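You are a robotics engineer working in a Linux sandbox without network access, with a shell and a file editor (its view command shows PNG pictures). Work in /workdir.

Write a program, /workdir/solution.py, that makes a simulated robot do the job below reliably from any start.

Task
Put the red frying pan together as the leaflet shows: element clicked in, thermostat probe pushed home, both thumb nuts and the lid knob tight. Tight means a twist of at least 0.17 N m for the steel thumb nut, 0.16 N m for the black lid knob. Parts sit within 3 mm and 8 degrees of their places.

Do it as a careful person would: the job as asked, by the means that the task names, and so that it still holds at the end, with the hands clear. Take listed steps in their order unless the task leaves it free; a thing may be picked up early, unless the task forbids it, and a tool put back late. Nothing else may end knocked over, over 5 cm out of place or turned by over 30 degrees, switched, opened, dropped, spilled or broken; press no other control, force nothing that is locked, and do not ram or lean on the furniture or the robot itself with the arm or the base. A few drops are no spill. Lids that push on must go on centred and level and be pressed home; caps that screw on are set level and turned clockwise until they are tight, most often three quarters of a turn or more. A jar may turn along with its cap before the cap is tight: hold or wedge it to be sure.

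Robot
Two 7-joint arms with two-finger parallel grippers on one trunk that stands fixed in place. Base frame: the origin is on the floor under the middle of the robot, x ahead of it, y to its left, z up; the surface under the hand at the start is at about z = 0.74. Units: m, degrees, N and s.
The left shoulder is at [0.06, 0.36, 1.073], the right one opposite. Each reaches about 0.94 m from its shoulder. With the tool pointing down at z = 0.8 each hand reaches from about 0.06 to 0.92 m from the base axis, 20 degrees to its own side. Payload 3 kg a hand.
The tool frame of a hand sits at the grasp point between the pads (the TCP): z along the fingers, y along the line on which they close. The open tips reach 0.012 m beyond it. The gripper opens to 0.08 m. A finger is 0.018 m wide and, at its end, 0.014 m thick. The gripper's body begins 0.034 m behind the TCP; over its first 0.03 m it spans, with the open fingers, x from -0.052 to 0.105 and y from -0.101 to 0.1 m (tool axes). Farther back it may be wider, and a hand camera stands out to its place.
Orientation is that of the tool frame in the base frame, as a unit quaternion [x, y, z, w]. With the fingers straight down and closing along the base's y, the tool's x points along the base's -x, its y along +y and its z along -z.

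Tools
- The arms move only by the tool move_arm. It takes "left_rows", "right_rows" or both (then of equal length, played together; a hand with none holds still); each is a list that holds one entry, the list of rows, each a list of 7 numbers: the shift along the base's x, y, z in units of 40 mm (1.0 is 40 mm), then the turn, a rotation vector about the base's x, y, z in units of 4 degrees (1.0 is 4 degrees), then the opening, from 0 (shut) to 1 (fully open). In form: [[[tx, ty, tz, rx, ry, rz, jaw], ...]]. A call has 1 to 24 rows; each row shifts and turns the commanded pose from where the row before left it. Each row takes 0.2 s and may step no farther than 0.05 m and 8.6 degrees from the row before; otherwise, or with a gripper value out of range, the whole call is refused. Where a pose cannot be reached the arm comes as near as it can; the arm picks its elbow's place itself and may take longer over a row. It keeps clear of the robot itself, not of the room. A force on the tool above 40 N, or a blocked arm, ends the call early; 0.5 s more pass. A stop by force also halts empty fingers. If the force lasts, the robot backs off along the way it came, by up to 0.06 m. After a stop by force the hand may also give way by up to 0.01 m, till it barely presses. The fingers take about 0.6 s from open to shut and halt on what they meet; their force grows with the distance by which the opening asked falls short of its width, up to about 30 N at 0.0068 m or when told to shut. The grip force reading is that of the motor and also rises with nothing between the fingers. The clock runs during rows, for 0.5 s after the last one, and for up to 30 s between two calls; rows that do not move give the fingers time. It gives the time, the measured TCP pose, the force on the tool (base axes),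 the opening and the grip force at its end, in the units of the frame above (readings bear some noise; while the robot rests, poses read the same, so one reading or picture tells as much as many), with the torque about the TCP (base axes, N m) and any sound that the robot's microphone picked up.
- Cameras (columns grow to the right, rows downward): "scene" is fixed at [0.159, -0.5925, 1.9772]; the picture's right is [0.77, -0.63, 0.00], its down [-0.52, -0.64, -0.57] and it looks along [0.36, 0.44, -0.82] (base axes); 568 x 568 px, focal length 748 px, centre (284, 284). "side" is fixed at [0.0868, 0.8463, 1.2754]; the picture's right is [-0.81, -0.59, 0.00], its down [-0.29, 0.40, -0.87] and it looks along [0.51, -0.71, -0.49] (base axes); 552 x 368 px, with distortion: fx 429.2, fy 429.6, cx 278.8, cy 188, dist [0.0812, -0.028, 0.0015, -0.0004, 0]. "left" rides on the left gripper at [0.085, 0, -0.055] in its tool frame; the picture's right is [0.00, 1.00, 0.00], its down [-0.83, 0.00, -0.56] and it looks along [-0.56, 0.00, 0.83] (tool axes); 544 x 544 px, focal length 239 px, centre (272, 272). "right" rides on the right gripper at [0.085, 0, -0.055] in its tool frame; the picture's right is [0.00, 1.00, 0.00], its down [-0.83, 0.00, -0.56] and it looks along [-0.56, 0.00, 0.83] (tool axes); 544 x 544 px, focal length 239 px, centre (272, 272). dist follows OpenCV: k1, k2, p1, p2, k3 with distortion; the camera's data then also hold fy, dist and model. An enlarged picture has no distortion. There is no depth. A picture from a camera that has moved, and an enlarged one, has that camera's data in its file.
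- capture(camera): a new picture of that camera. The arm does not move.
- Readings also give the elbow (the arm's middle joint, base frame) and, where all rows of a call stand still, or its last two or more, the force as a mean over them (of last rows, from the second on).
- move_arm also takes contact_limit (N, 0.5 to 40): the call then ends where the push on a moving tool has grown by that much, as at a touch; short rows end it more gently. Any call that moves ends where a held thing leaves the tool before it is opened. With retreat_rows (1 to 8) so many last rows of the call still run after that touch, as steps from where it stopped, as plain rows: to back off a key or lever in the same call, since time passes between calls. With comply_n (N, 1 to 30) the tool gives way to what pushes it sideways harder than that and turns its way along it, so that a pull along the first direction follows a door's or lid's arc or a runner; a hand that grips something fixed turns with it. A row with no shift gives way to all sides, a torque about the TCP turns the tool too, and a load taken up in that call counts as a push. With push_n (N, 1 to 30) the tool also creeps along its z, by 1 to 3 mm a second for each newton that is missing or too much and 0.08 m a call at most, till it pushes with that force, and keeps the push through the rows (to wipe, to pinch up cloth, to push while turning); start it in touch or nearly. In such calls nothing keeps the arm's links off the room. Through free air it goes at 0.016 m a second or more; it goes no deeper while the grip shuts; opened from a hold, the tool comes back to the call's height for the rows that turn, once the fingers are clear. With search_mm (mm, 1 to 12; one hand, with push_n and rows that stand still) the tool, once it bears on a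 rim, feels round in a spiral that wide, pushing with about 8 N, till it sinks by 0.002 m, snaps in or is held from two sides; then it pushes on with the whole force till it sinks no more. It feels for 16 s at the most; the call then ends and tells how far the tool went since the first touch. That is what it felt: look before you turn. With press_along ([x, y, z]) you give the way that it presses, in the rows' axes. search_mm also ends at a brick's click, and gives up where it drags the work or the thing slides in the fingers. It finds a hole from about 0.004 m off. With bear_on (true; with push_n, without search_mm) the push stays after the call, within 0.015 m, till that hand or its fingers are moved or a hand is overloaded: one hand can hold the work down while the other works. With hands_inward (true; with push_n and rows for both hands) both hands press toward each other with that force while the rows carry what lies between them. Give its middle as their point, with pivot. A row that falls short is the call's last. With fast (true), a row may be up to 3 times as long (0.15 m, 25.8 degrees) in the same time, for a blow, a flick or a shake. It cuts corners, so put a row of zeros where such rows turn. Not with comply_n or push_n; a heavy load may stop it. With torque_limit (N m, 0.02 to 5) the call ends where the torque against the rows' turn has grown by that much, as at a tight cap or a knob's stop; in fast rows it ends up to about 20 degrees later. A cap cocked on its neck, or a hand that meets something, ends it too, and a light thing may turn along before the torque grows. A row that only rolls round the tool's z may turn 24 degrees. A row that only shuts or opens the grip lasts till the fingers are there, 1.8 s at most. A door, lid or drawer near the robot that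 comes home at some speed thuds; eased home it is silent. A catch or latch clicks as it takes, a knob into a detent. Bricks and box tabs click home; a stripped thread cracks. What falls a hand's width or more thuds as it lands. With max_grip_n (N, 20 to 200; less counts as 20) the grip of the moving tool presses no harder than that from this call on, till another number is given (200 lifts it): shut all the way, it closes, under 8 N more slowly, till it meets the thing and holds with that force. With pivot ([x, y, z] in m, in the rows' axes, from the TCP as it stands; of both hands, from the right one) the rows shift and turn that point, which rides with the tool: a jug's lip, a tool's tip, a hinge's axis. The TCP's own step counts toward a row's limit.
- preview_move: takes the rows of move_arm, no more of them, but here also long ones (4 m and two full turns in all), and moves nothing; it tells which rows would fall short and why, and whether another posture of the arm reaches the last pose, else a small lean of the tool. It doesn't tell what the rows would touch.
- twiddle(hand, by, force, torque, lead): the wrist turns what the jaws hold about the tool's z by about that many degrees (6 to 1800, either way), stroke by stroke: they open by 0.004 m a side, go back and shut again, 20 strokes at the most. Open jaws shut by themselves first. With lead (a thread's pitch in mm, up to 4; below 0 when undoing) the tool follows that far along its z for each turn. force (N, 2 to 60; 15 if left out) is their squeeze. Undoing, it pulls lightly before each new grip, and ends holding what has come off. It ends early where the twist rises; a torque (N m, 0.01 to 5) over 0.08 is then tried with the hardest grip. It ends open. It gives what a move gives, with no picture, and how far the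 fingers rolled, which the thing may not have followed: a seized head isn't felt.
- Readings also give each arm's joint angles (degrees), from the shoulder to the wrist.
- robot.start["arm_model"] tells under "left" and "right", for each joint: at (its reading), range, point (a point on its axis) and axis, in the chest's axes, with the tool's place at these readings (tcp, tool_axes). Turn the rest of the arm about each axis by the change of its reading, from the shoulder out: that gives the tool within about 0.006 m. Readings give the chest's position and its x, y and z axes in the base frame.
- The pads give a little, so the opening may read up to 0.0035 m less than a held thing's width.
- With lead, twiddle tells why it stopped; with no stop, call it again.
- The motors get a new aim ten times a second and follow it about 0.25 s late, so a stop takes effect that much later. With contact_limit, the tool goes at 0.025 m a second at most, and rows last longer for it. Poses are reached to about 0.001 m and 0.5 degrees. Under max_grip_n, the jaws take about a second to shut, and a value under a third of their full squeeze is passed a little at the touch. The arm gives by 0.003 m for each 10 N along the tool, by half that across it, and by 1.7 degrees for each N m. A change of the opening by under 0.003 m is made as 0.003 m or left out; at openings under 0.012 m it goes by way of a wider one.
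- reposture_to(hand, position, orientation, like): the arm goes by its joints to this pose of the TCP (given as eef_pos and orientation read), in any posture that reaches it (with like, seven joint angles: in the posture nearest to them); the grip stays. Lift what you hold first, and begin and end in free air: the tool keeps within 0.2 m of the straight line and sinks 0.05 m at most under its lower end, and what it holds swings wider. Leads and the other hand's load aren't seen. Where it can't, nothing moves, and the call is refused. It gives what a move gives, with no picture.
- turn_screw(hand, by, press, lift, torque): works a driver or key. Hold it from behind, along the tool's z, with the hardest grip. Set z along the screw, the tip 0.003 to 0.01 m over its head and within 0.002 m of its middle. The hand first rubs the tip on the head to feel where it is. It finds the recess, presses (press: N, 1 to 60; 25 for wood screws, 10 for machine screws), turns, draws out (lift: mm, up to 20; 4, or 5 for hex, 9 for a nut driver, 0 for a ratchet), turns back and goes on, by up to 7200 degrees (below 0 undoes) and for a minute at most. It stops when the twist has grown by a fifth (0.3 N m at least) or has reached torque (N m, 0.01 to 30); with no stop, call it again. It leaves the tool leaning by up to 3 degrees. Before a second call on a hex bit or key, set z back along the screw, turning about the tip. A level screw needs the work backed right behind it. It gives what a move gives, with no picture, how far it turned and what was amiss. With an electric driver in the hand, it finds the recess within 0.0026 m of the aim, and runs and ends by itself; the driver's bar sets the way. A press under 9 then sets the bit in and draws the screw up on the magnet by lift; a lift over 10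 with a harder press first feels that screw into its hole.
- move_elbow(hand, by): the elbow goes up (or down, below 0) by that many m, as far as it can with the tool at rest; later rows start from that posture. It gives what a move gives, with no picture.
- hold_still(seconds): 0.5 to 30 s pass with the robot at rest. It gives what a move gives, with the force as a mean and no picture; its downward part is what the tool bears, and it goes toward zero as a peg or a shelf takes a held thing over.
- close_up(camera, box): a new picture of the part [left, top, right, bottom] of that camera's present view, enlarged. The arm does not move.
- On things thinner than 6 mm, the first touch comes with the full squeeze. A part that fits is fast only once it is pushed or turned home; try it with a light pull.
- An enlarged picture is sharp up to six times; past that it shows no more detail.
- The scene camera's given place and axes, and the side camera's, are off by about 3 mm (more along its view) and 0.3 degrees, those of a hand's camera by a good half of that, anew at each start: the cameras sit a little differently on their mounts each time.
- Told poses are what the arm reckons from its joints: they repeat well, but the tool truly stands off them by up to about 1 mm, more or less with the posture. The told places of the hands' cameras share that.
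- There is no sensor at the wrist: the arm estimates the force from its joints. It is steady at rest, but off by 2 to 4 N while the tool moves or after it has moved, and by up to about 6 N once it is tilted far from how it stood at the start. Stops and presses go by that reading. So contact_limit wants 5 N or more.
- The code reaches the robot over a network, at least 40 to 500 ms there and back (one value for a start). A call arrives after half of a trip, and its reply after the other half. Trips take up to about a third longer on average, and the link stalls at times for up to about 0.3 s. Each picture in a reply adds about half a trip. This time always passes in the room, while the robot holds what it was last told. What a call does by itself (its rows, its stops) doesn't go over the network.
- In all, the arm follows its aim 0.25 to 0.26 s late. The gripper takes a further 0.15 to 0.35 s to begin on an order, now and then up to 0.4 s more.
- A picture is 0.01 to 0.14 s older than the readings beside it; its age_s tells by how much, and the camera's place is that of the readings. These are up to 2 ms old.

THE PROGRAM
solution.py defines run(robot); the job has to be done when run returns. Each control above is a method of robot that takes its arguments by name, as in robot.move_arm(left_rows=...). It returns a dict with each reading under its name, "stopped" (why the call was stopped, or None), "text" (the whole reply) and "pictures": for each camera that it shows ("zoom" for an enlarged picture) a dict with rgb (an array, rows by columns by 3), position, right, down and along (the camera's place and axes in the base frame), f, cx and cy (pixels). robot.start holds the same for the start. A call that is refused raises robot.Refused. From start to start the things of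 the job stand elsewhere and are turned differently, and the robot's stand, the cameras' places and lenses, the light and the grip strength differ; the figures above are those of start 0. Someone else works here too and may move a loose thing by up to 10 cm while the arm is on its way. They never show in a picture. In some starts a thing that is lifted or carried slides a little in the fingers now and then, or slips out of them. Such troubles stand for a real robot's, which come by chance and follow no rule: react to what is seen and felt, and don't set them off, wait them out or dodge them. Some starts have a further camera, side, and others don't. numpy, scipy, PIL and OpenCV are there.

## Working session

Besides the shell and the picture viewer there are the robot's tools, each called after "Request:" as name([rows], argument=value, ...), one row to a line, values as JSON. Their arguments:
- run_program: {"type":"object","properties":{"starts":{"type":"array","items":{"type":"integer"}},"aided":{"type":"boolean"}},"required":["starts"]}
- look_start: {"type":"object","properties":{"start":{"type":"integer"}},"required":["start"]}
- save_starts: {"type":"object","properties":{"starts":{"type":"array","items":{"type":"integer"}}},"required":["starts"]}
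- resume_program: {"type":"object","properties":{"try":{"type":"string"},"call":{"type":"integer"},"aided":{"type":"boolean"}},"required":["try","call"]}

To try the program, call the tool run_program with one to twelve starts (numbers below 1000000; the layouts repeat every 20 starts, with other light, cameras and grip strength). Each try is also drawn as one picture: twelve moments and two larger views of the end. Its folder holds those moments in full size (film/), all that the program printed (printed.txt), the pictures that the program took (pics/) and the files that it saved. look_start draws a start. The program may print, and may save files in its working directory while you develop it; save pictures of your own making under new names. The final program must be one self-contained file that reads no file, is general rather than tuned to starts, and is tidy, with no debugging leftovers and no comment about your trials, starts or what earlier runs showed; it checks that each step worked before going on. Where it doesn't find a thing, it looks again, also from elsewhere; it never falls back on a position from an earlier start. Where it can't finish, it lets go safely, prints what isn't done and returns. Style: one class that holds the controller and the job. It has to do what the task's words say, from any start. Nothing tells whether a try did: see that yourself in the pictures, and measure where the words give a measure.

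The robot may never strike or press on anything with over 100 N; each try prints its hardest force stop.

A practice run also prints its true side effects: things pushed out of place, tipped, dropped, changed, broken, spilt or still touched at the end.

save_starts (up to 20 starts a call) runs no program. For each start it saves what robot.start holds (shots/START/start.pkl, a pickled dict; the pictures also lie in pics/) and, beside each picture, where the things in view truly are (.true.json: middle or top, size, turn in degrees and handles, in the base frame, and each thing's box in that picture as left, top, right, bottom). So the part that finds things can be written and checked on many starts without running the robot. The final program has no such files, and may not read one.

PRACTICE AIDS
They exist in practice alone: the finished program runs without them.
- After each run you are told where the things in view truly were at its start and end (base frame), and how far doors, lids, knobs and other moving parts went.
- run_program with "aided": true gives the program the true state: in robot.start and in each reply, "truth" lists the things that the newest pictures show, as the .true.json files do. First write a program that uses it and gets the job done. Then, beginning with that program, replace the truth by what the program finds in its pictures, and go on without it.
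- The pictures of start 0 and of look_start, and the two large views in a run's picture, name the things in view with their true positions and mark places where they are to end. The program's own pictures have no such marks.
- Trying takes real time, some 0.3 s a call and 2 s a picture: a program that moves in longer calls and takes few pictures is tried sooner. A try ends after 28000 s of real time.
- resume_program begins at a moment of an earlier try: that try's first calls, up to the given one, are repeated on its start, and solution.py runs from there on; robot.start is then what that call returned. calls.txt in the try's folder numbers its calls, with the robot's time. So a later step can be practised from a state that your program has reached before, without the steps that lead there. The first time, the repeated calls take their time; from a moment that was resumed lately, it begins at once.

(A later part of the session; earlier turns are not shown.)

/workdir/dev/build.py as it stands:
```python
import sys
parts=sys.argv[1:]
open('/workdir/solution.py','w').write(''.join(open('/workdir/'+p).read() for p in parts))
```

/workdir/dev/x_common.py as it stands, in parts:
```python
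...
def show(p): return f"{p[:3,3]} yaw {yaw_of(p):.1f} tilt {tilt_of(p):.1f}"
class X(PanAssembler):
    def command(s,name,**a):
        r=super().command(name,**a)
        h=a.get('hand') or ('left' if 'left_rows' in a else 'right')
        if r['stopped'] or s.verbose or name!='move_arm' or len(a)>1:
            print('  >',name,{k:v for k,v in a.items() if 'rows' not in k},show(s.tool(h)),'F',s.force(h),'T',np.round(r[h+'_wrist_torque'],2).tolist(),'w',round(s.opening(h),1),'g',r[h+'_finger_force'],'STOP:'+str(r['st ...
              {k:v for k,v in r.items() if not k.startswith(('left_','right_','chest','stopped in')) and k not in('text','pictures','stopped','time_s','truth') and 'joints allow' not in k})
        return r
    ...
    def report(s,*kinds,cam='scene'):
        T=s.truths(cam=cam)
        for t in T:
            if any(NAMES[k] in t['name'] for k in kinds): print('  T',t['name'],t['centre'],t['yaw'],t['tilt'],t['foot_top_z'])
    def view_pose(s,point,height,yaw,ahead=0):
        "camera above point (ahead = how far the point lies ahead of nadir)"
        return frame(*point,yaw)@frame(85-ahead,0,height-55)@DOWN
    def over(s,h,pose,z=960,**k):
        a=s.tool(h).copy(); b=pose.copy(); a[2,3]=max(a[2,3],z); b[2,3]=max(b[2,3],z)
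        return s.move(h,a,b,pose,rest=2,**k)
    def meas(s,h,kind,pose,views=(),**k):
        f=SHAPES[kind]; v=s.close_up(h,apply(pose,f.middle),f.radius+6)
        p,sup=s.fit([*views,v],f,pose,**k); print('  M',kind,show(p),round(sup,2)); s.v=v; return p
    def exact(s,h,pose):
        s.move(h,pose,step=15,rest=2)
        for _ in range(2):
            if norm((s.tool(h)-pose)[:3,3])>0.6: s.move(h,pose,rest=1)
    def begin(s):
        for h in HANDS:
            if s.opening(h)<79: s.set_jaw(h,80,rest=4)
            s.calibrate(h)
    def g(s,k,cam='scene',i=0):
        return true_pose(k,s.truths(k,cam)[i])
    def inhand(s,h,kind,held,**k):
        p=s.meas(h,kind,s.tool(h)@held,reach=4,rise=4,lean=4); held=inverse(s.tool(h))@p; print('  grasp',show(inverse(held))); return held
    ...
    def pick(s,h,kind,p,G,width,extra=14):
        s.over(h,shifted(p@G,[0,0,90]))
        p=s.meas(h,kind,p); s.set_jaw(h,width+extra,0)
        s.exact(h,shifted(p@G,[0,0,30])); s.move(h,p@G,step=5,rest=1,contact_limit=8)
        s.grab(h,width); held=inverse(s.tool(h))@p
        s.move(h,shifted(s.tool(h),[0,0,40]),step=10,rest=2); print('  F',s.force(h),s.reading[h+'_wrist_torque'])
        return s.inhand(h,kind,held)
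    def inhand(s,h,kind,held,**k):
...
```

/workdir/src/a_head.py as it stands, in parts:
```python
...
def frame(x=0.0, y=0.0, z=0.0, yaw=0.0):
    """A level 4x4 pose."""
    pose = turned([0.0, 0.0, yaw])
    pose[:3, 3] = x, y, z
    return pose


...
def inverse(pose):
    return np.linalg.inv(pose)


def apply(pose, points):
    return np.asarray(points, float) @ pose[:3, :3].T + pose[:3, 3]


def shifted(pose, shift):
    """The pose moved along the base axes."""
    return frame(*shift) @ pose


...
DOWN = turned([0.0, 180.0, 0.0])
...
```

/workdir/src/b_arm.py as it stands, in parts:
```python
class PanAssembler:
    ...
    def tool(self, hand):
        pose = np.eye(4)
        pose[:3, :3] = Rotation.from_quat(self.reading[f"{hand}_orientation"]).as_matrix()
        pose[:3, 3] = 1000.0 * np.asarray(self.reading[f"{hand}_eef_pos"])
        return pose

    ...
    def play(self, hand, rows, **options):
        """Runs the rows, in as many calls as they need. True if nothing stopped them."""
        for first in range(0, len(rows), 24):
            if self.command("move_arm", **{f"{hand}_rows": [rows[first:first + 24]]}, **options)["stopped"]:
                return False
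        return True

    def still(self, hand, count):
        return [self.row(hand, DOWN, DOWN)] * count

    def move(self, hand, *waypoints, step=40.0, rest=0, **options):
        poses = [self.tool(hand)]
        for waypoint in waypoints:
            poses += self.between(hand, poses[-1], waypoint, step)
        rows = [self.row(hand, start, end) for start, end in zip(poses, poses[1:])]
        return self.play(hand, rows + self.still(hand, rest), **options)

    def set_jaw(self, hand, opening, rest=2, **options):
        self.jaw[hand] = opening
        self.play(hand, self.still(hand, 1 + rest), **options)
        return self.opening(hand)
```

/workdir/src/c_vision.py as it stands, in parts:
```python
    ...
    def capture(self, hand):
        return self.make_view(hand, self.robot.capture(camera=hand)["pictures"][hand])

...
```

Request:
resume_program(try="runs/013_start9", call=145, aided=true)

```text
start 9: the program ran to its end; ended at 393 s after 58 calls; force stops 0; side effects: none; picture: runs/014_start9/film.png
truly, at the start (base frame, m): frying pan stand middle [0.524, 0.077, 0.783], turned -91.0 degrees; reflector dish middle [0.419, 0.42, 0.752], turned -95.0 degrees; red pan middle [0.588, 0.351, 0.772], turned -95.0 degrees; side handle middle [0.477, -0.18, 0.755], turned -91.0 degrees; side handle middle [0.399, -0.178, 0.755], turned -91.0 degrees; round glass lid middle [0.594, -0.306, 0.77], turned -91.0 degrees; grey thermostat probe middle [0.392, -0.289, 0.761], turned 105.0 degrees; heating element middle [0.416, 0.287, 0.755], turned -95.0 degrees; steel thumb nut middle [0.741, -0.203, 0.747], turned 167.0 degrees; steel thumb nut middle [0.575, -0.086, 0.747], turned 45.0 degrees; black lid knob middle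 [0.366, -0.372, 0.759], turned 96.0 degrees; frying pan leaflet middle [0.845, 0.157, 0.873], turned -80.0 degrees; white enamel tray middle [0.512, 0.357, 0.746], turned -95.0 degrees; cream enamel tray middle [0.52, -0.266, 0.746], turned -91.0 degrees
truly, at the end (base frame, m): frying pan stand middle [0.524, 0.076, 0.783], turned -91.0 degrees; reflector dish middle [0.563, 0.076, 0.778], turned -93.0 degrees; red pan middle [0.562, 0.074, 0.826], turned -91.0 degrees; side handle middle [0.56, -0.056, 0.828], turned -91.0 degrees; side handle middle [0.565, 0.206, 0.829], turned 88.0 degrees; round glass lid middle [0.594, -0.306, 0.77], turned -91.0 degrees; grey thermostat probe middle [0.392, -0.289, 0.761], turned 105.0 degrees; heating element middle [0.562, 0.076, 0.786], turned -92.0 degrees; steel thumb nut middle [0.56, -0.038, 0.853], turned 165.0 degrees; steel thumb nut middle [0.575, -0.086, 0.747], turned 45.0 degrees; black lid knob middle [0.366, -0.372, 0.759], turned 96.0 degrees; cream enamel tray middle [0.52, -0.266, 0.746], turned -91.0 degrees; frying pan leaflet middle [0.845, 0.157, 0.873], turned -80.0 degrees; white enamel tray middle [0.513, 0.355, 0.746], turned -94.0 degrees
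6] w 39.7 g 35.0  {}
[-0.5  0.4 -5.3] yaw 0.1 tilt 0.1
  inhand handle [561.  -34.2 819.2] yaw -90.5 tilt 0.5 0.82 39 grasp [-0.6  0.1 23.2] yaw -179.9 tilt 4.3
  M handle [561.3 -34.3 819. ] yaw -90.6 tilt 0.4 0.89
  T side handle [0.562, -0.054, 0.829] -91.0 0 [0.816, 0.842]
  T side handle [0.563, 0.208, 0.829] 89.0 2 [0.814, 0.843]
  M nut [ 737.5 -203.   746.4] yaw -0.0 tilt 0.3 0.81
  > move_arm {'contact_limit': 8} [ 737.5 -202.9  760.6] yaw 0.1 tilt 0.2 F [-1.1  0.   0.2] T [0.02, -0.06, 0.11] w 38.6 g 0.1  {}
  grabbed 23.3 34.8 [-1.2  0.   0.2]
  F [ 0.3 -0.5 -1.8] [0.11, 0.0, 0.06]
  inhand nut [ 741.2 -203.   780.9] yaw 0.1 tilt 0.1 1.0 0 grasp [-4.1  0.  20.1] yaw 0.1 tilt 0.2
  inhand nut [561.5 -35.6 879.7] yaw 0.1 tilt 0.1 0.98 0 grasp [-4.1  0.  20. ] yaw 0.1 tilt 0.3
  > move_arm {'contact_limit': 5} [557.  -35.4 868.6] yaw 0.0 tilt 0.3 F [ 1.1  0.3 -1.2] T [-0.03, 0.15, 0.1] w 23.3 g 35.5 STOP:w 8 (right hand): the force on the tool changed by as much as was asked; the  {}
[-0.2  0.2 -5.6] yaw -0.1 tilt 0.4
  inhand nut [562.4 -34.1 849.4] yaw 0.7 tilt 8.8 0.85 12 grasp [-3.1  0.6 20.3] yaw 0.0 tilt 8.6
  T steel thumb nut [0.561, -0.036, 0.855] 166.0 0 [0.848, 0.862]
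  T steel thumb nut [0.575, -0.086, 0.747] 45.0 0 [0.74, 0.754]
  > twiddle {'hand': 'right', 'by': 360, 'lead': 1.0} [560.  -37.7 867.9] yaw -0.1 tilt 0.2 F [-0.6  0.6  0.2] T [0.01, -0.04, 0.11] w 37.6 g 0.0  {'fingers rolled': 360.0, 'strokes': 4}
  T steel thumb nut [0.56, -0.037, 0.854] 166.0 0 [0.847, 0.861]
  T steel thumb nut [0.575, -0.086, 0.747] 45.0 0 [0.74, 0.754]
  > twiddle {'hand': 'right', 'by': 360, 'lead': 1.0} [560.4 -37.9 867.4] yaw -0.7 tilt 0.4 F [ 1.  -0.4  0. ] T [0.11, 0.15, 0.1] w 37.6 g 0.0  {'fingers rolled': 360.0, 'strokes': 4}
  T steel thumb nut [0.56, -0.038, 0.853] 165.0 0 [0.846, 0.86]
  T steel thumb nut [0.575, -0.086, 0.747] 45.0 0 [0.74, 0.754]
er_force: 0.1
left_joint angles: [-10.4, -53.6, -18.1, 153.8, -14.7, 78.7, -18.6]
left_elbow: [-0.149, 0.3472, 1.3241]
right_eef_pos: [0.5604, -0.0379, 0.8674]
right_orientation: [0.006, 1.0, 0.003, -0.002]
right_ft_force: [1.0, -0.4, 0.0]
right_mean force: [0.93, -0.28, 0.05]
right_wrist_torque: [0.11, 0.15, 0.1]
right_grip_width: 0.0376
right_finger_force: 0.0
right_joint angles: [37.6, 24.6, -5.0, 117.6, 4.1, 38.1, 30.6]
right_elbow: [0.228, -0.24, 1.326]
chest position: [0.0001, -0.0001, 1.073]
chest axes: [[1.0, 0.0, 0.0], [0.0, 1.0, 0.0], [0.0, 0.0, 1.0]]
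fingers rolled: 360.0
strokes: 4
```

```bash
cd /workdir; head -32 runs/014_start9/printed.txt | cut -c1-330; grep -n twiddle runs/014_start9/calls.txt
```

```text
  M lug [562.2  77.3 796.2] yaw -90.7 tilt 0.9 0.75
  M lug [562.6  77.6 800.5] yaw -90.8 tilt 1.2 0.82
stud [561.2 -35.5 854.2]
  M handle [ 478.9 -190.9  744.7] yaw -89.7 tilt 0.7 1.0
  > move_arm {'contact_limit': 8} [ 479.2 -190.3  767. ] yaw 90.3 tilt 0.5 F [-1.1 -1.1 -0.2] T [0.17, -0.11, 0.15] w 53.8 g 0.0  {}
  grabbed 39.7 35.2 [-1.  -1.  -0.1]
  F [-0.9 -0.6 -1.9] [0.05, -0.04, 0.07]
  inhand handle [ 478.7 -190.6  784.8] yaw -90.0 tilt 0.2 0.93 0 grasp [-0.5 -0.1 22.8] yaw -179.6 tilt 0.4
  inhand handle [561.3 -33.3 869.2] yaw -90.5 tilt 3.5 0.9 0 grasp [-0.6 -0.  23.2] yaw -179.8 tilt 3.8
  > move_arm {'contact_limit': 6} [561.5 -33.8 842.2] yaw 89.6 tilt 3.8 F [0.3 0.2 0.4] T [0.02, 0.06, 0.15] w 39.7 g 35.2 STOP:w 10 (right hand): the force on the tool changed by as much as was asked; the {}
[-0.5  0.2 -5.2] yaw 0.1 tilt 0.3
  > move_arm {'push_n': 8} [561.5 -33.8 842.1] yaw 89.6 tilt 3.8 F [-1.3 -0.5  8.7] T [-0.08, -0.01, 0.16] w 39.7 g 35.0  {}
[-0.5  0.4 -5.3] yaw 0.1 tilt 0.1
  inhand handle [561.  -34.2 819.2] yaw -90.5 tilt 0.5 0.82 39 grasp [-0.6  0.1 23.2] yaw -179.9 tilt 4.3
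  M handle [561.3 -34.3 819. ] yaw -90.6 tilt 0.4 0.89
  T side handle [0.562, -0.054, 0.829] -91.0 0 [0.816, 0.842]
  T side handle [0.563, 0.208, 0.829] 89.0 2 [0.814, 0.843]
  M nut [ 737.5 -203.   746.4] yaw -0.0 tilt 0.3 0.81
  > move_arm {'contact_limit': 8} [ 737.5 -202.9  760.6] yaw 0.1 tilt 0.2 F [-1.1  0.   0.2] T [0.02, -0.06, 0.11] w 38.6 g 0.1  {}
  grabbed 23.3 34.8 [-1.2  0.   0.2]
  F [ 0.3 -0.5 -1.8] [0.11, 0.0, 0.06]
  inhand nut [ 741.2 -203.   780.9] yaw 0.1 tilt 0.1 1.0 0 grasp [-4.1  0.  20.1] yaw 0.1 tilt 0.2
  inhand nut [561.5 -35.6 879.7] yaw 0.1 tilt 0.1 0.98 0 grasp [-4.1  0.  20. ] yaw 0.1 tilt 0.3
  > move_arm {'contact_limit': 5} [557.  -35.4 868.6] yaw 0.0 tilt 0.3 F [ 1.1  0.3 -1.2] T [-0.03, 0.15, 0.1] w 23.3 g 35.5 STOP:w 8 (right hand): the force on the tool changed by as much as was asked; the  {}
[-0.2  0.2 -5.6] yaw -0.1 tilt 0.4
  inhand nut [562.4 -34.1 849.4] yaw 0.7 tilt 8.8 0.85 12 grasp [-3.1  0.6 20.3] yaw 0.0 tilt 8.6
  T steel thumb nut [0.561, -0.036, 0.855] 166.0 0 [0.848, 0.862]
  T steel thumb nut [0.575, -0.086, 0.747] 45.0 0 [0.74, 0.754]
  > twiddle {'hand': 'right', 'by': 360, 'lead': 1.0} [560.  -37.7 867.9] yaw -0.1 tilt 0.2 F [-0.6  0.6  0.2] T [0.01, -0.04, 0.11] w 37.6 g 0.0  {'fingers rolled': 360.0, 'strokes': 4}
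  T steel thumb nut [0.56, -0.037, 0.854] 166.0 0 [0.847, 0.861]
  T steel thumb nut [0.575, -0.086, 0.747] 45.0 0 [0.74, 0.754]
  > twiddle {'hand': 'right', 'by': 360, 'lead': 1.0} [560.4 -37.9 867.4] yaw -0.7 tilt 0.4 F [ 1.  -0.4  0. ] T [0.11, 0.15, 0.1] w 37.6 g 0.0  {'fingers rolled': 360.0, 'strokes': 4}
200:200 361.7 s twiddle
202:202 392.6 s twiddle
```

```bash
cd /workdir; cat > dev/x5.py <<'E'
def run(robot):
    s=X(robot); h='right'
    for i in range(3):
        r=s.command('twiddle',hand=h,by=1800,lead=1.0,torque=0.25); s.report('nut','pan',cam=h)
        if r['fingers rolled']<1700: break
    print(r['text'][r['text'].index('chest axes'):])
    r=s.command('twiddle',hand=h,by=90,lead=1.0,torque=0.25); s.report('nut','pan','handle',cam=h)
    print(r['text'][r['text'].index('chest axes'):])
E
python3 dev/build.py src/a_head.py src/b_arm.py src/c_vision.py dev/x_common.py dev/x5.py
```

```text
(no output)
```

Request:
resume_program(try="runs/014_start9", call=202, aided=true)

```text
start 9: the program ran to its end; ended at 483 s after 4 calls; force stops 0; side effects: none; picture: runs/015_start9/film.png
truly, at the start (base frame, m): frying pan stand middle [0.524, 0.077, 0.783], turned -91.0 degrees; reflector dish middle [0.419, 0.42, 0.752], turned -95.0 degrees; red pan middle [0.588, 0.351, 0.772], turned -95.0 degrees; side handle middle [0.477, -0.18, 0.755], turned -91.0 degrees; side handle middle [0.399, -0.178, 0.755], turned -91.0 degrees; round glass lid middle [0.594, -0.306, 0.77], turned -91.0 degrees; grey thermostat probe middle [0.392, -0.289, 0.761], turned 105.0 degrees; heating element middle [0.416, 0.287, 0.755], turned -95.0 degrees; steel thumb nut middle [0.741, -0.203, 0.747], turned 167.0 degrees; steel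 thumb nut middle [0.575, -0.086, 0.747], turned 45.0 degrees; black lid knob middle [0.366, -0.372, 0.759], turned 96.0 degrees; frying pan leaflet middle [0.845, 0.157, 0.873], turned -80.0 degrees; white enamel tray middle [0.512, 0.357, 0.746], turned -95.0 degrees; cream enamel tray middle [0.52, -0.266, 0.746], turned -91.0 degrees
truly, at the end (base frame, m): frying pan stand middle [0.524, 0.077, 0.783], turned -91.0 degrees; red pan middle [0.562, 0.075, 0.826], turned -91.0 degrees; side handle middle [0.561, -0.056, 0.829], turned -91.0 degrees; side handle middle [0.564, 0.206, 0.829], turned 89.0 degrees; round glass lid middle [0.594, -0.306, 0.77], turned -91.0 degrees; grey thermostat probe middle [0.392, -0.289, 0.761], turned 105.0 degrees; steel thumb nut middle [0.56, -0.037, 0.85], turned 155.0 degrees; steel thumb nut middle [0.575, -0.086, 0.747], turned 45.0 degrees; black lid knob middle [0.366, -0.372, 0.759], turned 96.0 degrees; cream enamel tray middle [0.52, -0.266, 0.746], turned -91.0 degrees; frying pan leaflet middle [0.845, 0.157, 0.873], turned -80.0 degrees; white enamel tray middle [0.513, 0.355, 0.746], turned -94.0 degrees
  > twiddle {'hand': 'right', 'by': 1800, 'lead': 1.0, 'torque': 0.25} [560.4 -36.9 864.8] yaw -100.9 tilt 0.5 F [ 0.2 -0.1 -0.2] T [0.06, 0.19, 0.0] w 37.6 g 0.2  {'fingers rolled': 1000.0, 'strokes': 7}
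  T red pan [0.562, 0.075, 0.826] -91.0 0 [0.798, 0.854]
  T steel thumb nut [0.56, -0.037, 0.85] -115.0 0 [0.843, 0.857]
  T steel thumb nut [0.575, -0.086, 0.747] 45.0 0 [0.74, 0.754]
chest axes: [[1.0, 0.0, 0.0], [0.0, 1.0, 0.0], [0.0, 0.0, 1.0]]
fingers rolled: 1000.0
strokes: 7
  > twiddle {'hand': 'right', 'by': 90, 'lead': 1.0, 'torque': 0.25} [560.6 -37.6 864.7] yaw -70.6 tilt 0.5 F [-0.7 -0.1 -0.9] T [0.0, 0.02, 0.06] w 37.6 g 0.1  {'fingers rolled': 90.0, 'strokes': 2}
  T red pan [0.562, 0.075, 0.826] -91.0 0 [0.798, 0.854]
  T side handle [0.561, -0.056, 0.829] -91.0 2 [0.814, 0.843]
  T side handle [0.564, 0.206, 0.829] 89.0 3 [0.814, 0.843]
  T steel thumb nut [0.56, -0.037, 0.85] 155.0 0 [0.843, 0.857]
  T steel thumb nut [0.575, -0.086, 0.747] 45.0 0 [0.74, 0.754]
chest axes: [[1.0, 0.0, 0.0], [0.0, 1.0, 0.0], [0.0, 0.0, 1.0]]
fingers rolled: 90.0
strokes: 2
```

```bash
cd /workdir; ls runs | tail -2; head -8 runs/015_start9/printed.txt | cut -c1-400; tail -6 runs/015_start9/calls.txt
```

```text
014_start9
015_start9
  > twiddle {'hand': 'right', 'by': 1800, 'lead': 1.0, 'torque': 0.25} [560.4 -36.9 864.8] yaw -100.9 tilt 0.5 F [ 0.2 -0.1 -0.2] T [0.06, 0.19, 0.0] w 37.6 g 0.2  {'fingers rolled': 1000.0, 'strokes': 7}
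  T red pan [0.562, 0.075, 0.826] -91.0 0 [0.798, 0.854]
  T steel thumb nut [0.56, -0.037, 0.85] -115.0 0 [0.843, 0.857]
  T steel thumb nut [0.575, -0.086, 0.747] 45.0 0 [0.74, 0.754]
chest axes: [[1.0, 0.0, 0.0], [0.0, 1.0, 0.0], [0.0, 0.0, 1.0]]
fingers rolled: 1000.0
strokes: 7
  > twiddle {'hand': 'right', 'by': 90, 'lead': 1.0, 'torque': 0.25} [560.6 -37.6 864.7] yaw -70.6 tilt 0.5 F [-0.7 -0.1 -0.9] T [0.0, 0.02, 0.06] w 37.6 g 0.1  {'fingers rolled': 90.0, 'strokes': 2}
201 361.8 s capture
202 392.4 s twiddle
203 459.0 s twiddle
204 459.4 s capture
205 481.8 s twiddle
206 482.2 s capture
```

```bash
cd /workdir; cat > dev/x6.py <<'E'
def run(robot):
    s=X(robot); h='right'
    for i in range(3):
        r=s.command('twiddle',hand=h,by=900,lead=1.0,torque=0.25); s.report('nut','pan',cam=h)
        print(r['text'][r['text'].index('chest axes')+60:])
        if r['fingers rolled']<800: break
    s.jaw[h]=38; s.move(h,shifted(s.tool(h),[0,0,100])); s.begin()
    pan=frame(562.4,76.3,798,-90.6)
    s.over(h,s.view_pose(apply(pan,[0,0,45]),190,0,30)); pan=s.meas(h,'pan',pan); pan=frame(*pan[:3,3],0)
    p=frame(*s.g('lid')[:3,3],0)
    held=s.pick(h,'lid',p,frame(0,0,38)@DOWN,28)
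    place=lambda z: pan@frame(0,0,z)@inverse(held)
    s.over(h,place(70),z=930)
    held=s.inhand(h,'lid',held)
    s.exact(h,place(55))
    s.move(h,place(25),step=3,contact_limit=6,rest=1); print(show(inverse(pan)@s.tool(h)@held))
    lid=s.tool(h)@held
    s.set_jaw(h,44); s.move(h,shifted(s.tool(h),[0,0,90]),rest=2); lid=s.meas(h,'lid',lid); s.report('lid','pan',cam=h)
    p=frame(*s.g('knob')[:3,3],0)
    held=s.pick(h,'knob',p,frame(0,0,25)@DOWN,40)
    lid=frame(*lid[:3,3],0)
    place=lambda z: lid@frame(0,0,z)@inverse(held)
    s.over(h,place(75),z=960)
    held=s.inhand(h,'knob',held)
    s.exact(h,place(58))
    s.move(h,place(35),step=2,contact_limit=5,rest=1); print(show(inverse(lid)@s.tool(h)@held))
    s.report('lid','knob',cam=h)
    for i in range(5):
        r=s.command('twiddle',hand=h,by=720,lead=1.0,torque=0.25); s.report('lid','knob',cam=h)
        print(r['text'][r['text'].index('chest axes')+60:])
        if r['fingers rolled']<700: break
    s.jaw[h]=54; s.move(h,shifted(s.tool(h),[0,0,60]))
    st=frame(562.5,75.8,740,-90.5)
    held=s.pick(h,'probe',s.g('probe'),frame(0,-5,21,90)@DOWN,44)
    place=lambda y,z: st@frame(0,y,z)@inverse(held)
    s.over(h,place(-175,45),z=900)
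    held=s.inhand(h,'probe',held)
    s.exact(h,place(-173,26.5)); s.capture(h)
    s.move(h,place(-140,26.5),step=3,contact_limit=5,rest=1); print(show(inverse(st)@s.tool(h)@held))
    for n in (6,10,15,20):
        s.play(h,s.still(h,8),push_n=n,press_along=st[:3,1].tolist()); print(show(inverse(st)@s.tool(h)@held)); s.report('stand','probe',cam=h)
        if 'heard' in s.reading: break
    s.set_jaw(h,58); s.move(h,shifted(s.tool(h),[0,0,100]),rest=2); s.report('stand','probe',cam=h)
E
python3 dev/build.py src/a_head.py src/b_arm.py src/c_vision.py dev/x_common.py dev/x6.py
```

```text
(no output)
```

Request:
resume_program(try="runs/015_start9", call=206, aided=true)

```text
start 9: the program ran to its end; ended at 961 s after 84 calls; force stops 0; side effects: none; picture: runs/016_start9/film.png
truly, at the start (base frame, m): frying pan stand middle [0.524, 0.077, 0.783], turned -91.0 degrees; reflector dish middle [0.419, 0.42, 0.752], turned -95.0 degrees; red pan middle [0.588, 0.351, 0.772], turned -95.0 degrees; side handle middle [0.477, -0.18, 0.755], turned -91.0 degrees; side handle middle [0.399, -0.178, 0.755], turned -91.0 degrees; round glass lid middle [0.594, -0.306, 0.77], turned -91.0 degrees; grey thermostat probe middle [0.392, -0.289, 0.761], turned 105.0 degrees; heating element middle [0.416, 0.287, 0.755], turned -95.0 degrees; steel thumb nut middle [0.741, -0.203, 0.747], turned 167.0 degrees; steel thumb nut middle [0.575, -0.086, 0.747], turned 45.0 degrees; black lid knob middle [0.366, -0.372, 0.759], turned 96.0 degrees; frying pan leaflet middle [0.845, 0.157, 0.873], turned -80.0 degrees; white enamel tray middle [0.512, 0.357, 0.746], turned -95.0 degrees; cream enamel tray middle [0.52, -0.266, 0.746], turned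 -91.0 degrees
truly, at the end (base frame, m): frying pan stand middle [0.525, 0.076, 0.782], turned -91.0 degrees; red pan middle [0.563, 0.075, 0.826], turned -91.0 degrees; side handle middle [0.561, -0.056, 0.829], turned -92.0 degrees; side handle middle [0.566, 0.206, 0.828], turned 89.0 degrees; round glass lid middle [0.564, 0.075, 0.863], turned -96.0 degrees; grey thermostat probe middle [0.431, 0.078, 0.785], turned -91.0 degrees; steel thumb nut middle [0.561, -0.037, 0.849], turned 160.0 degrees; steel thumb nut middle [0.575, -0.086, 0.747], turned 45.0 degrees; black lid knob middle [0.564, 0.075, 0.892], turned 102.0 degrees; white enamel tray middle [0.513, 0.355, 0.746], turned -94.0 degrees; cream enamel tray middle [0.52, -0.266, 0.746], turned -91.0 degrees; frying pan leaflet middle [0.845, 0.157, 0.873], turned -80.0 degrees
T round glass lid [0.563, 0.075, 0.863] -96.0 0 [0.837, 0.889]
  T black lid knob [0.563, 0.075, 0.892] 102.0 0 [0.877, 0.907]
0]]
fingers rolled: 720.0
strokes: 5
  M probe [ 402.8 -286.1  744. ] yaw 104.8 tilt 0.7 0.9
  > move_arm {'contact_limit': 8} [ 408.1 -284.6  765.5] yaw -165.3 tilt 0.7 F [ 0.3 -0.8  0.6] T [0.22, 0.01, 0.11] w 57.5 g 0.1  {}
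  grabbed 43.7 36.1 [-0.9 -0.2  4.2]
  F [ 0.3 -0.7 -1.4] [0.12, 0.17, -0.04]
  inhand probe [ 402.  -286.4  783.4] yaw 104.7 tilt 0.8 0.72 39 grasp [ 0.  -5.8 22.2] yaw 90.1 tilt 0.3
  inhand probe [387.9  77.9 786.1] yaw -90.3 tilt 0.2 0.65 39 grasp [ 0.  -5.4 22. ] yaw 89.8 tilt 0.4
  > move_arm {'contact_limit': 5} [393.3  78.5 789.6] yaw -0.5 tilt 0.3 F [-0.8 -1.2  2.4] T [0.15, -0.06, 0.18] w 43.7 g 36.4 STOP:w 5 (right hand): the force on the tool changed by as much as was asked; the  {}
[  -1.2 -163.9   27.6] yaw 0.2 tilt 0.1
  > move_arm {'push_n': 6, 'press_along': [0.9999619230641713, -0.008726535498373988, 0.0]} [399.3  78.3 789.5] yaw -0.3 tilt 0.4 F [-2.8 -1.4  5.3] T [0.17, -0.12, 0.19] w 43.7 g 35.8  {}
[  -1.1 -157.8   27.5] yaw 0.4 tilt 0.1
  T frying pan stand [0.524, 0.076, 0.782] -91.0 0 [0.74, 0.825]
  T grey thermostat probe [0.416, 0.078, 0.785] -90.0 0 [0.768, 0.802]
  > move_arm {'push_n': 10, 'press_along': [0.9999619230641713, -0.008726535498373988, 0.0]} [412.2  78.2 789.5] yaw -0.5 tilt 0.4 F [-2.7 -1.1  5.3] T [0.1, -0.37, 0.09] w 43.7 g 36.1  {}
[  -1.1 -144.9   27.5] yaw 0.2 tilt 0.1
  T frying pan stand [0.524, 0.076, 0.782] -91.0 0 [0.74, 0.825]
  T grey thermostat probe [0.428, 0.078, 0.785] -90.0 0 [0.768, 0.802]
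  > move_arm {'push_n': 15, 'press_along': [0.9999619230641713, -0.008726535498373988, 0.0]} [413.7  78.7 789.1] yaw -0.7 tilt 0.5 F [-15.8  -0.1   5.6] T [-0.07, -0.33, -0.05] w 43.7 g 36.1  {}
[  -1.6 -143.6   27.1] yaw 0.0 tilt 0.3
  T frying pan stand [0.524, 0.076, 0.782] -91.0 0 [0.74, 0.825]
  T grey thermostat probe [0.43, 0.078, 0.785] -91.0 0 [0.768, 0.802]
  > move_arm {'push_n': 20, 'press_along': [0.9999619230641713, -0.008726535498373988, 0.0]} [414.8  78.7 789.1] yaw -0.6 tilt 0.7 F [-19.9  -2.5   8.7] T [-0.13, -0.36, -0.3] w 43.7 g 36.4  {}
[  -1.5 -142.6   27. ] yaw 0.1 tilt 0.6
  T frying pan stand [0.525, 0.076, 0.783] -91.0 0 [0.74, 0.825]
  T grey thermostat probe [0.431, 0.078, 0.785] -91.0 0 [0.768, 0.802]
  T frying pan stand [0.525, 0.076, 0.782] -91.0 0 [0.74, 0.825]
  T grey thermostat probe [0.431, 0.078, 0.785] -91.0 0 [0.768, 0.802]
```

```bash
cd /workdir; cut -c1-330 runs/016_start9/printed.txt | head -75
```

```text
  > twiddle {'hand': 'right', 'by': 900, 'lead': 1.0, 'torque': 0.25} [559.9 -37.  864.5] yaw 175.6 tilt 0.3 F [-1.7 -0.5 -0.1] T [0.11, -0.13, 0.1] w 37.2 g 0.2 STOP:the wrist rose to the torque asked for {'fingers rolled': 454.0, 'strokes': 8}
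  T red pan [0.562, 0.075, 0.826] -91.0 0 [0.798, 0.854]
  T steel thumb nut [0.56, -0.037, 0.849] 161.0 0 [0.842, 0.856]
  T steel thumb nut [0.575, -0.086, 0.747] 45.0 0 [0.74, 0.754]
0]]
fingers rolled: 454.0
strokes: 8
stopped: the twist at the wrist rose to the torque asked for
  M pan [562.   75.2 798.8] yaw -90.9 tilt 0.1 0.79
  M lid [ 594.2 -305.2  744.2] yaw 0.0 tilt 0.1 0.91
  > move_arm {'contact_limit': 8} [ 594.2 -305.2  782.1] yaw 0.2 tilt 0.5 F [-0.5 -0.9 -0.8] T [0.11, 0.06, 0.0] w 42.0 g 0.1  {}
  grabbed 27.5 35.2 [-0.8 -1.1 -1.1]
  F [-0.3 -0.7 -3.1] [0.13, -0.1, 0.03]
  inhand lid [ 594.1 -304.9  784.4] yaw 0.0 tilt 0.1 0.92 0 grasp [-0.1 -0.  38.2] yaw 0.2 tilt 0.6
  inhand lid [562.1  75.1 869.5] yaw 0.0 tilt 0.2 0.89 0 grasp [-0.3  0.  38.1] yaw 0.2 tilt 0.6
  > move_arm {'contact_limit': 6} [562.1  75.3 875.3] yaw 0.2 tilt 0.6 F [-0.1 -1.1 -3.2] T [0.12, 0.14, 0.08] w 27.5 g 35.7 STOP:w 9 (right hand): the force on the tool changed by as much as was asked; the  {}
[ 0.3  0.1 38.3] yaw -0.0 tilt 0.1
  M lid [562.3  75.7 837.4] yaw 0.0 tilt 0.0 0.93
  T red pan [0.562, 0.075, 0.826] -91.0 0 [0.798, 0.854]
  T round glass lid [0.562, 0.075, 0.863] -91.0 0 [0.837, 0.889]
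  M knob [ 366.7 -371.2  744.6] yaw 0.0 tilt 0.1 0.99
  > move_arm {'contact_limit': 8} [ 366.9 -371.3  769.5] yaw 0.0 tilt 0.3 F [-0.2 -0.9  0.2] T [0.11, -0.08, 0.23] w 53.6 g 0.1  {}
  grabbed 38.0 35.4 [-0.1 -1.1  0.1]
  F [-0.3 -0.4 -0.7] [0.16, 0.13, 0.12]
  inhand knob [ 365.6 -370.3  785. ] yaw 0.0 tilt 0.6 1.0 0 grasp [ 1.   0.1 24.1] yaw -0.0 tilt 0.5
  inhand knob [562.7  75.8 913.3] yaw -0.1 tilt 0.2 0.97 0 grasp [ 1.   0.1 24.2] yaw -0.0 tilt 0.5
  > move_arm {'contact_limit': 5} [563.   76.  905.3] yaw -0.1 tilt 0.4 F [0.2 0.  0.1] T [-0.01, 0.05, 0.03] w 38.0 g 35.2 STOP:w 10 (right hand): the force on the tool changed by as much as was asked; the {}
[-0.3  0.4 43.7] yaw -0.1 tilt 0.2
  T round glass lid [0.562, 0.076, 0.863] -92.0 0 [0.837, 0.889]
  T black lid knob [0.562, 0.076, 0.895] 96.0 0 [0.88, 0.91]
  > twiddle {'hand': 'right', 'by': 720, 'lead': 1.0, 'torque': 0.25} [561.6  75.4 903.7] yaw -0.7 tilt 0.5 F [ 0.2  0.1 -0.6] T [-0.04, 0.17, 0.02] w 58.4 g 0.1  {'fingers rolled': 720.0, 'strokes': 6}
  T round glass lid [0.562, 0.075, 0.863] 21.0 0 [0.837, 0.889]
  T black lid knob [0.562, 0.075, 0.894] 96.0 0 [0.879, 0.909]
0]]
fingers rolled: 720.0
strokes: 6
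  > twiddle {'hand': 'right', 'by': 720, 'lead': 1.0, 'torque': 0.25} [562.3  74.4 903.5] yaw -0.9 tilt 0.4 F [-1.  -0.6 -0.3] T [0.18, -0.02, 0.09] w 58.4 g 0.0  {'fingers rolled': 720.0, 'strokes': 5}
  T round glass lid [0.562, 0.074, 0.863] -113.0 0 [0.837, 0.889]
  T black lid knob [0.562, 0.074, 0.892] 96.0 0 [0.877, 0.907]
0]]
fingers rolled: 720.0
strokes: 5
  > twiddle {'hand': 'right', 'by': 720, 'lead': 1.0, 'torque': 0.25} [561.5  75.1 903. ] yaw -1.0 tilt 0.6 F [ 0.1 -1.4 -0.2] T [0.16, 0.08, 0.1] w 58.4 g 0.1  {'fingers rolled': 720.0, 'strokes': 5}
  T round glass lid [0.562, 0.075, 0.863] -104.0 0 [0.837, 0.889]
  T black lid knob [0.562, 0.075, 0.892] 98.0 0 [0.877, 0.907]
0]]
fingers rolled: 720.0
strokes: 5
  > twiddle {'hand': 'right', 'by': 720, 'lead': 1.0, 'torque': 0.25} [561.7  74.8 902.7] yaw -1.1 tilt 0.9 F [-0.3 -0.6 -0.2] T [0.17, 0.05, 0.05] w 58.6 g 0.1  {'fingers rolled': 720.0, 'strokes': 5}
  T round glass lid [0.562, 0.075, 0.863] -98.0 0 [0.837, 0.889]
  T black lid knob [0.562, 0.075, 0.892] 102.0 0 [0.877, 0.907]
0]]
fingers rolled: 720.0
strokes: 5
  > twiddle {'hand': 'right', 'by': 720, 'lead': 1.0, 'torque': 0.25} [562.2  75.  903.2] yaw -1.4 tilt 1.3 F [-0.4 -0.5 -0.1] T [0.04, 0.05, 0.08] w 58.6 g 0.0  {'fingers rolled': 720.0, 'strokes': 5}
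  T round glass lid [0.563, 0.075, 0.863] -96.0 0 [0.837, 0.889]
  T black lid knob [0.563, 0.075, 0.892] 102.0 0 [0.877, 0.907]
0]]
fingers rolled: 720.0
strokes: 5
  M probe [ 402.8 -286.1  744. ] yaw 104.8 tilt 0.7 0.9
  > move_arm {'contact_limit': 8} [ 408.1 -284.6  765.5] yaw -165.3 tilt 0.7 F [ 0.3 -0.8  0.6] T [0.22, 0.01, 0.11] w 57.5 g 0.1  {}
  grabbed 43.7 36.1 [-0.9 -0.2  4.2]
  F [ 0.3 -0.7 -1.4] [0.12, 0.17, -0.04]
  inhand probe [ 402.  -286.4  783.4] yaw 104.7 tilt 0.8 0.72 39 grasp [ 0.  -5.8 22.2] yaw 90.1 tilt 0.3
  inhand probe [387.9  77.9 786.1] yaw -90.3 tilt 0.2 0.65 39 grasp [ 0.  -5.4 22. ] yaw 89.8 tilt 0.4
  > move_arm {'contact_limit': 5} [393.3  78.5 789.6] yaw -0.5 tilt 0.3 F [-0.8 -1.2  2.4] T [0.15, -0.06, 0.18] w 43.7 g 36.4 STOP:w 5 (right hand): the force on the tool changed by as much as was asked; the  {}
[  -1.2 -163.9   27.6] yaw 0.2 tilt 0.1
  > move_arm {'push_n': 6, 'press_along': [0.9999619230641713, -0.008726535498373988, 0.0]} [399.3  78.3 789.5] yaw -0.3 tilt 0.4 F [-2.8 -1.4  5.3] T [0.17, -0.12, 0.19] w 43.7 g 35.8  {}
[  -1.1 -157.8   27.5] yaw 0.4 tilt 0.1
  T frying pan stand [0.524, 0.076, 0.782] -91.0 0 [0.74, 0.825]
  T grey thermostat probe [0.416, 0.078, 0.785] -90.0 0 [0.768, 0.802]
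  > move_arm {'push_n': 10, 'press_along': [0.9999619230641713, -0.008726535498373988, 0.0]} [412.2  78.2 789.5] yaw -0.5 tilt 0.4 F [-2.7 -1.1  5.3] T [0.1, -0.37, 0.09] w 43.7 g 36.1  {}
[  -1.1 -144.9   27.5] yaw 0.2 tilt 0.1
  T frying pan stand [0.524, 0.076, 0.782] -91.0 0 [0.74, 0.825]
```

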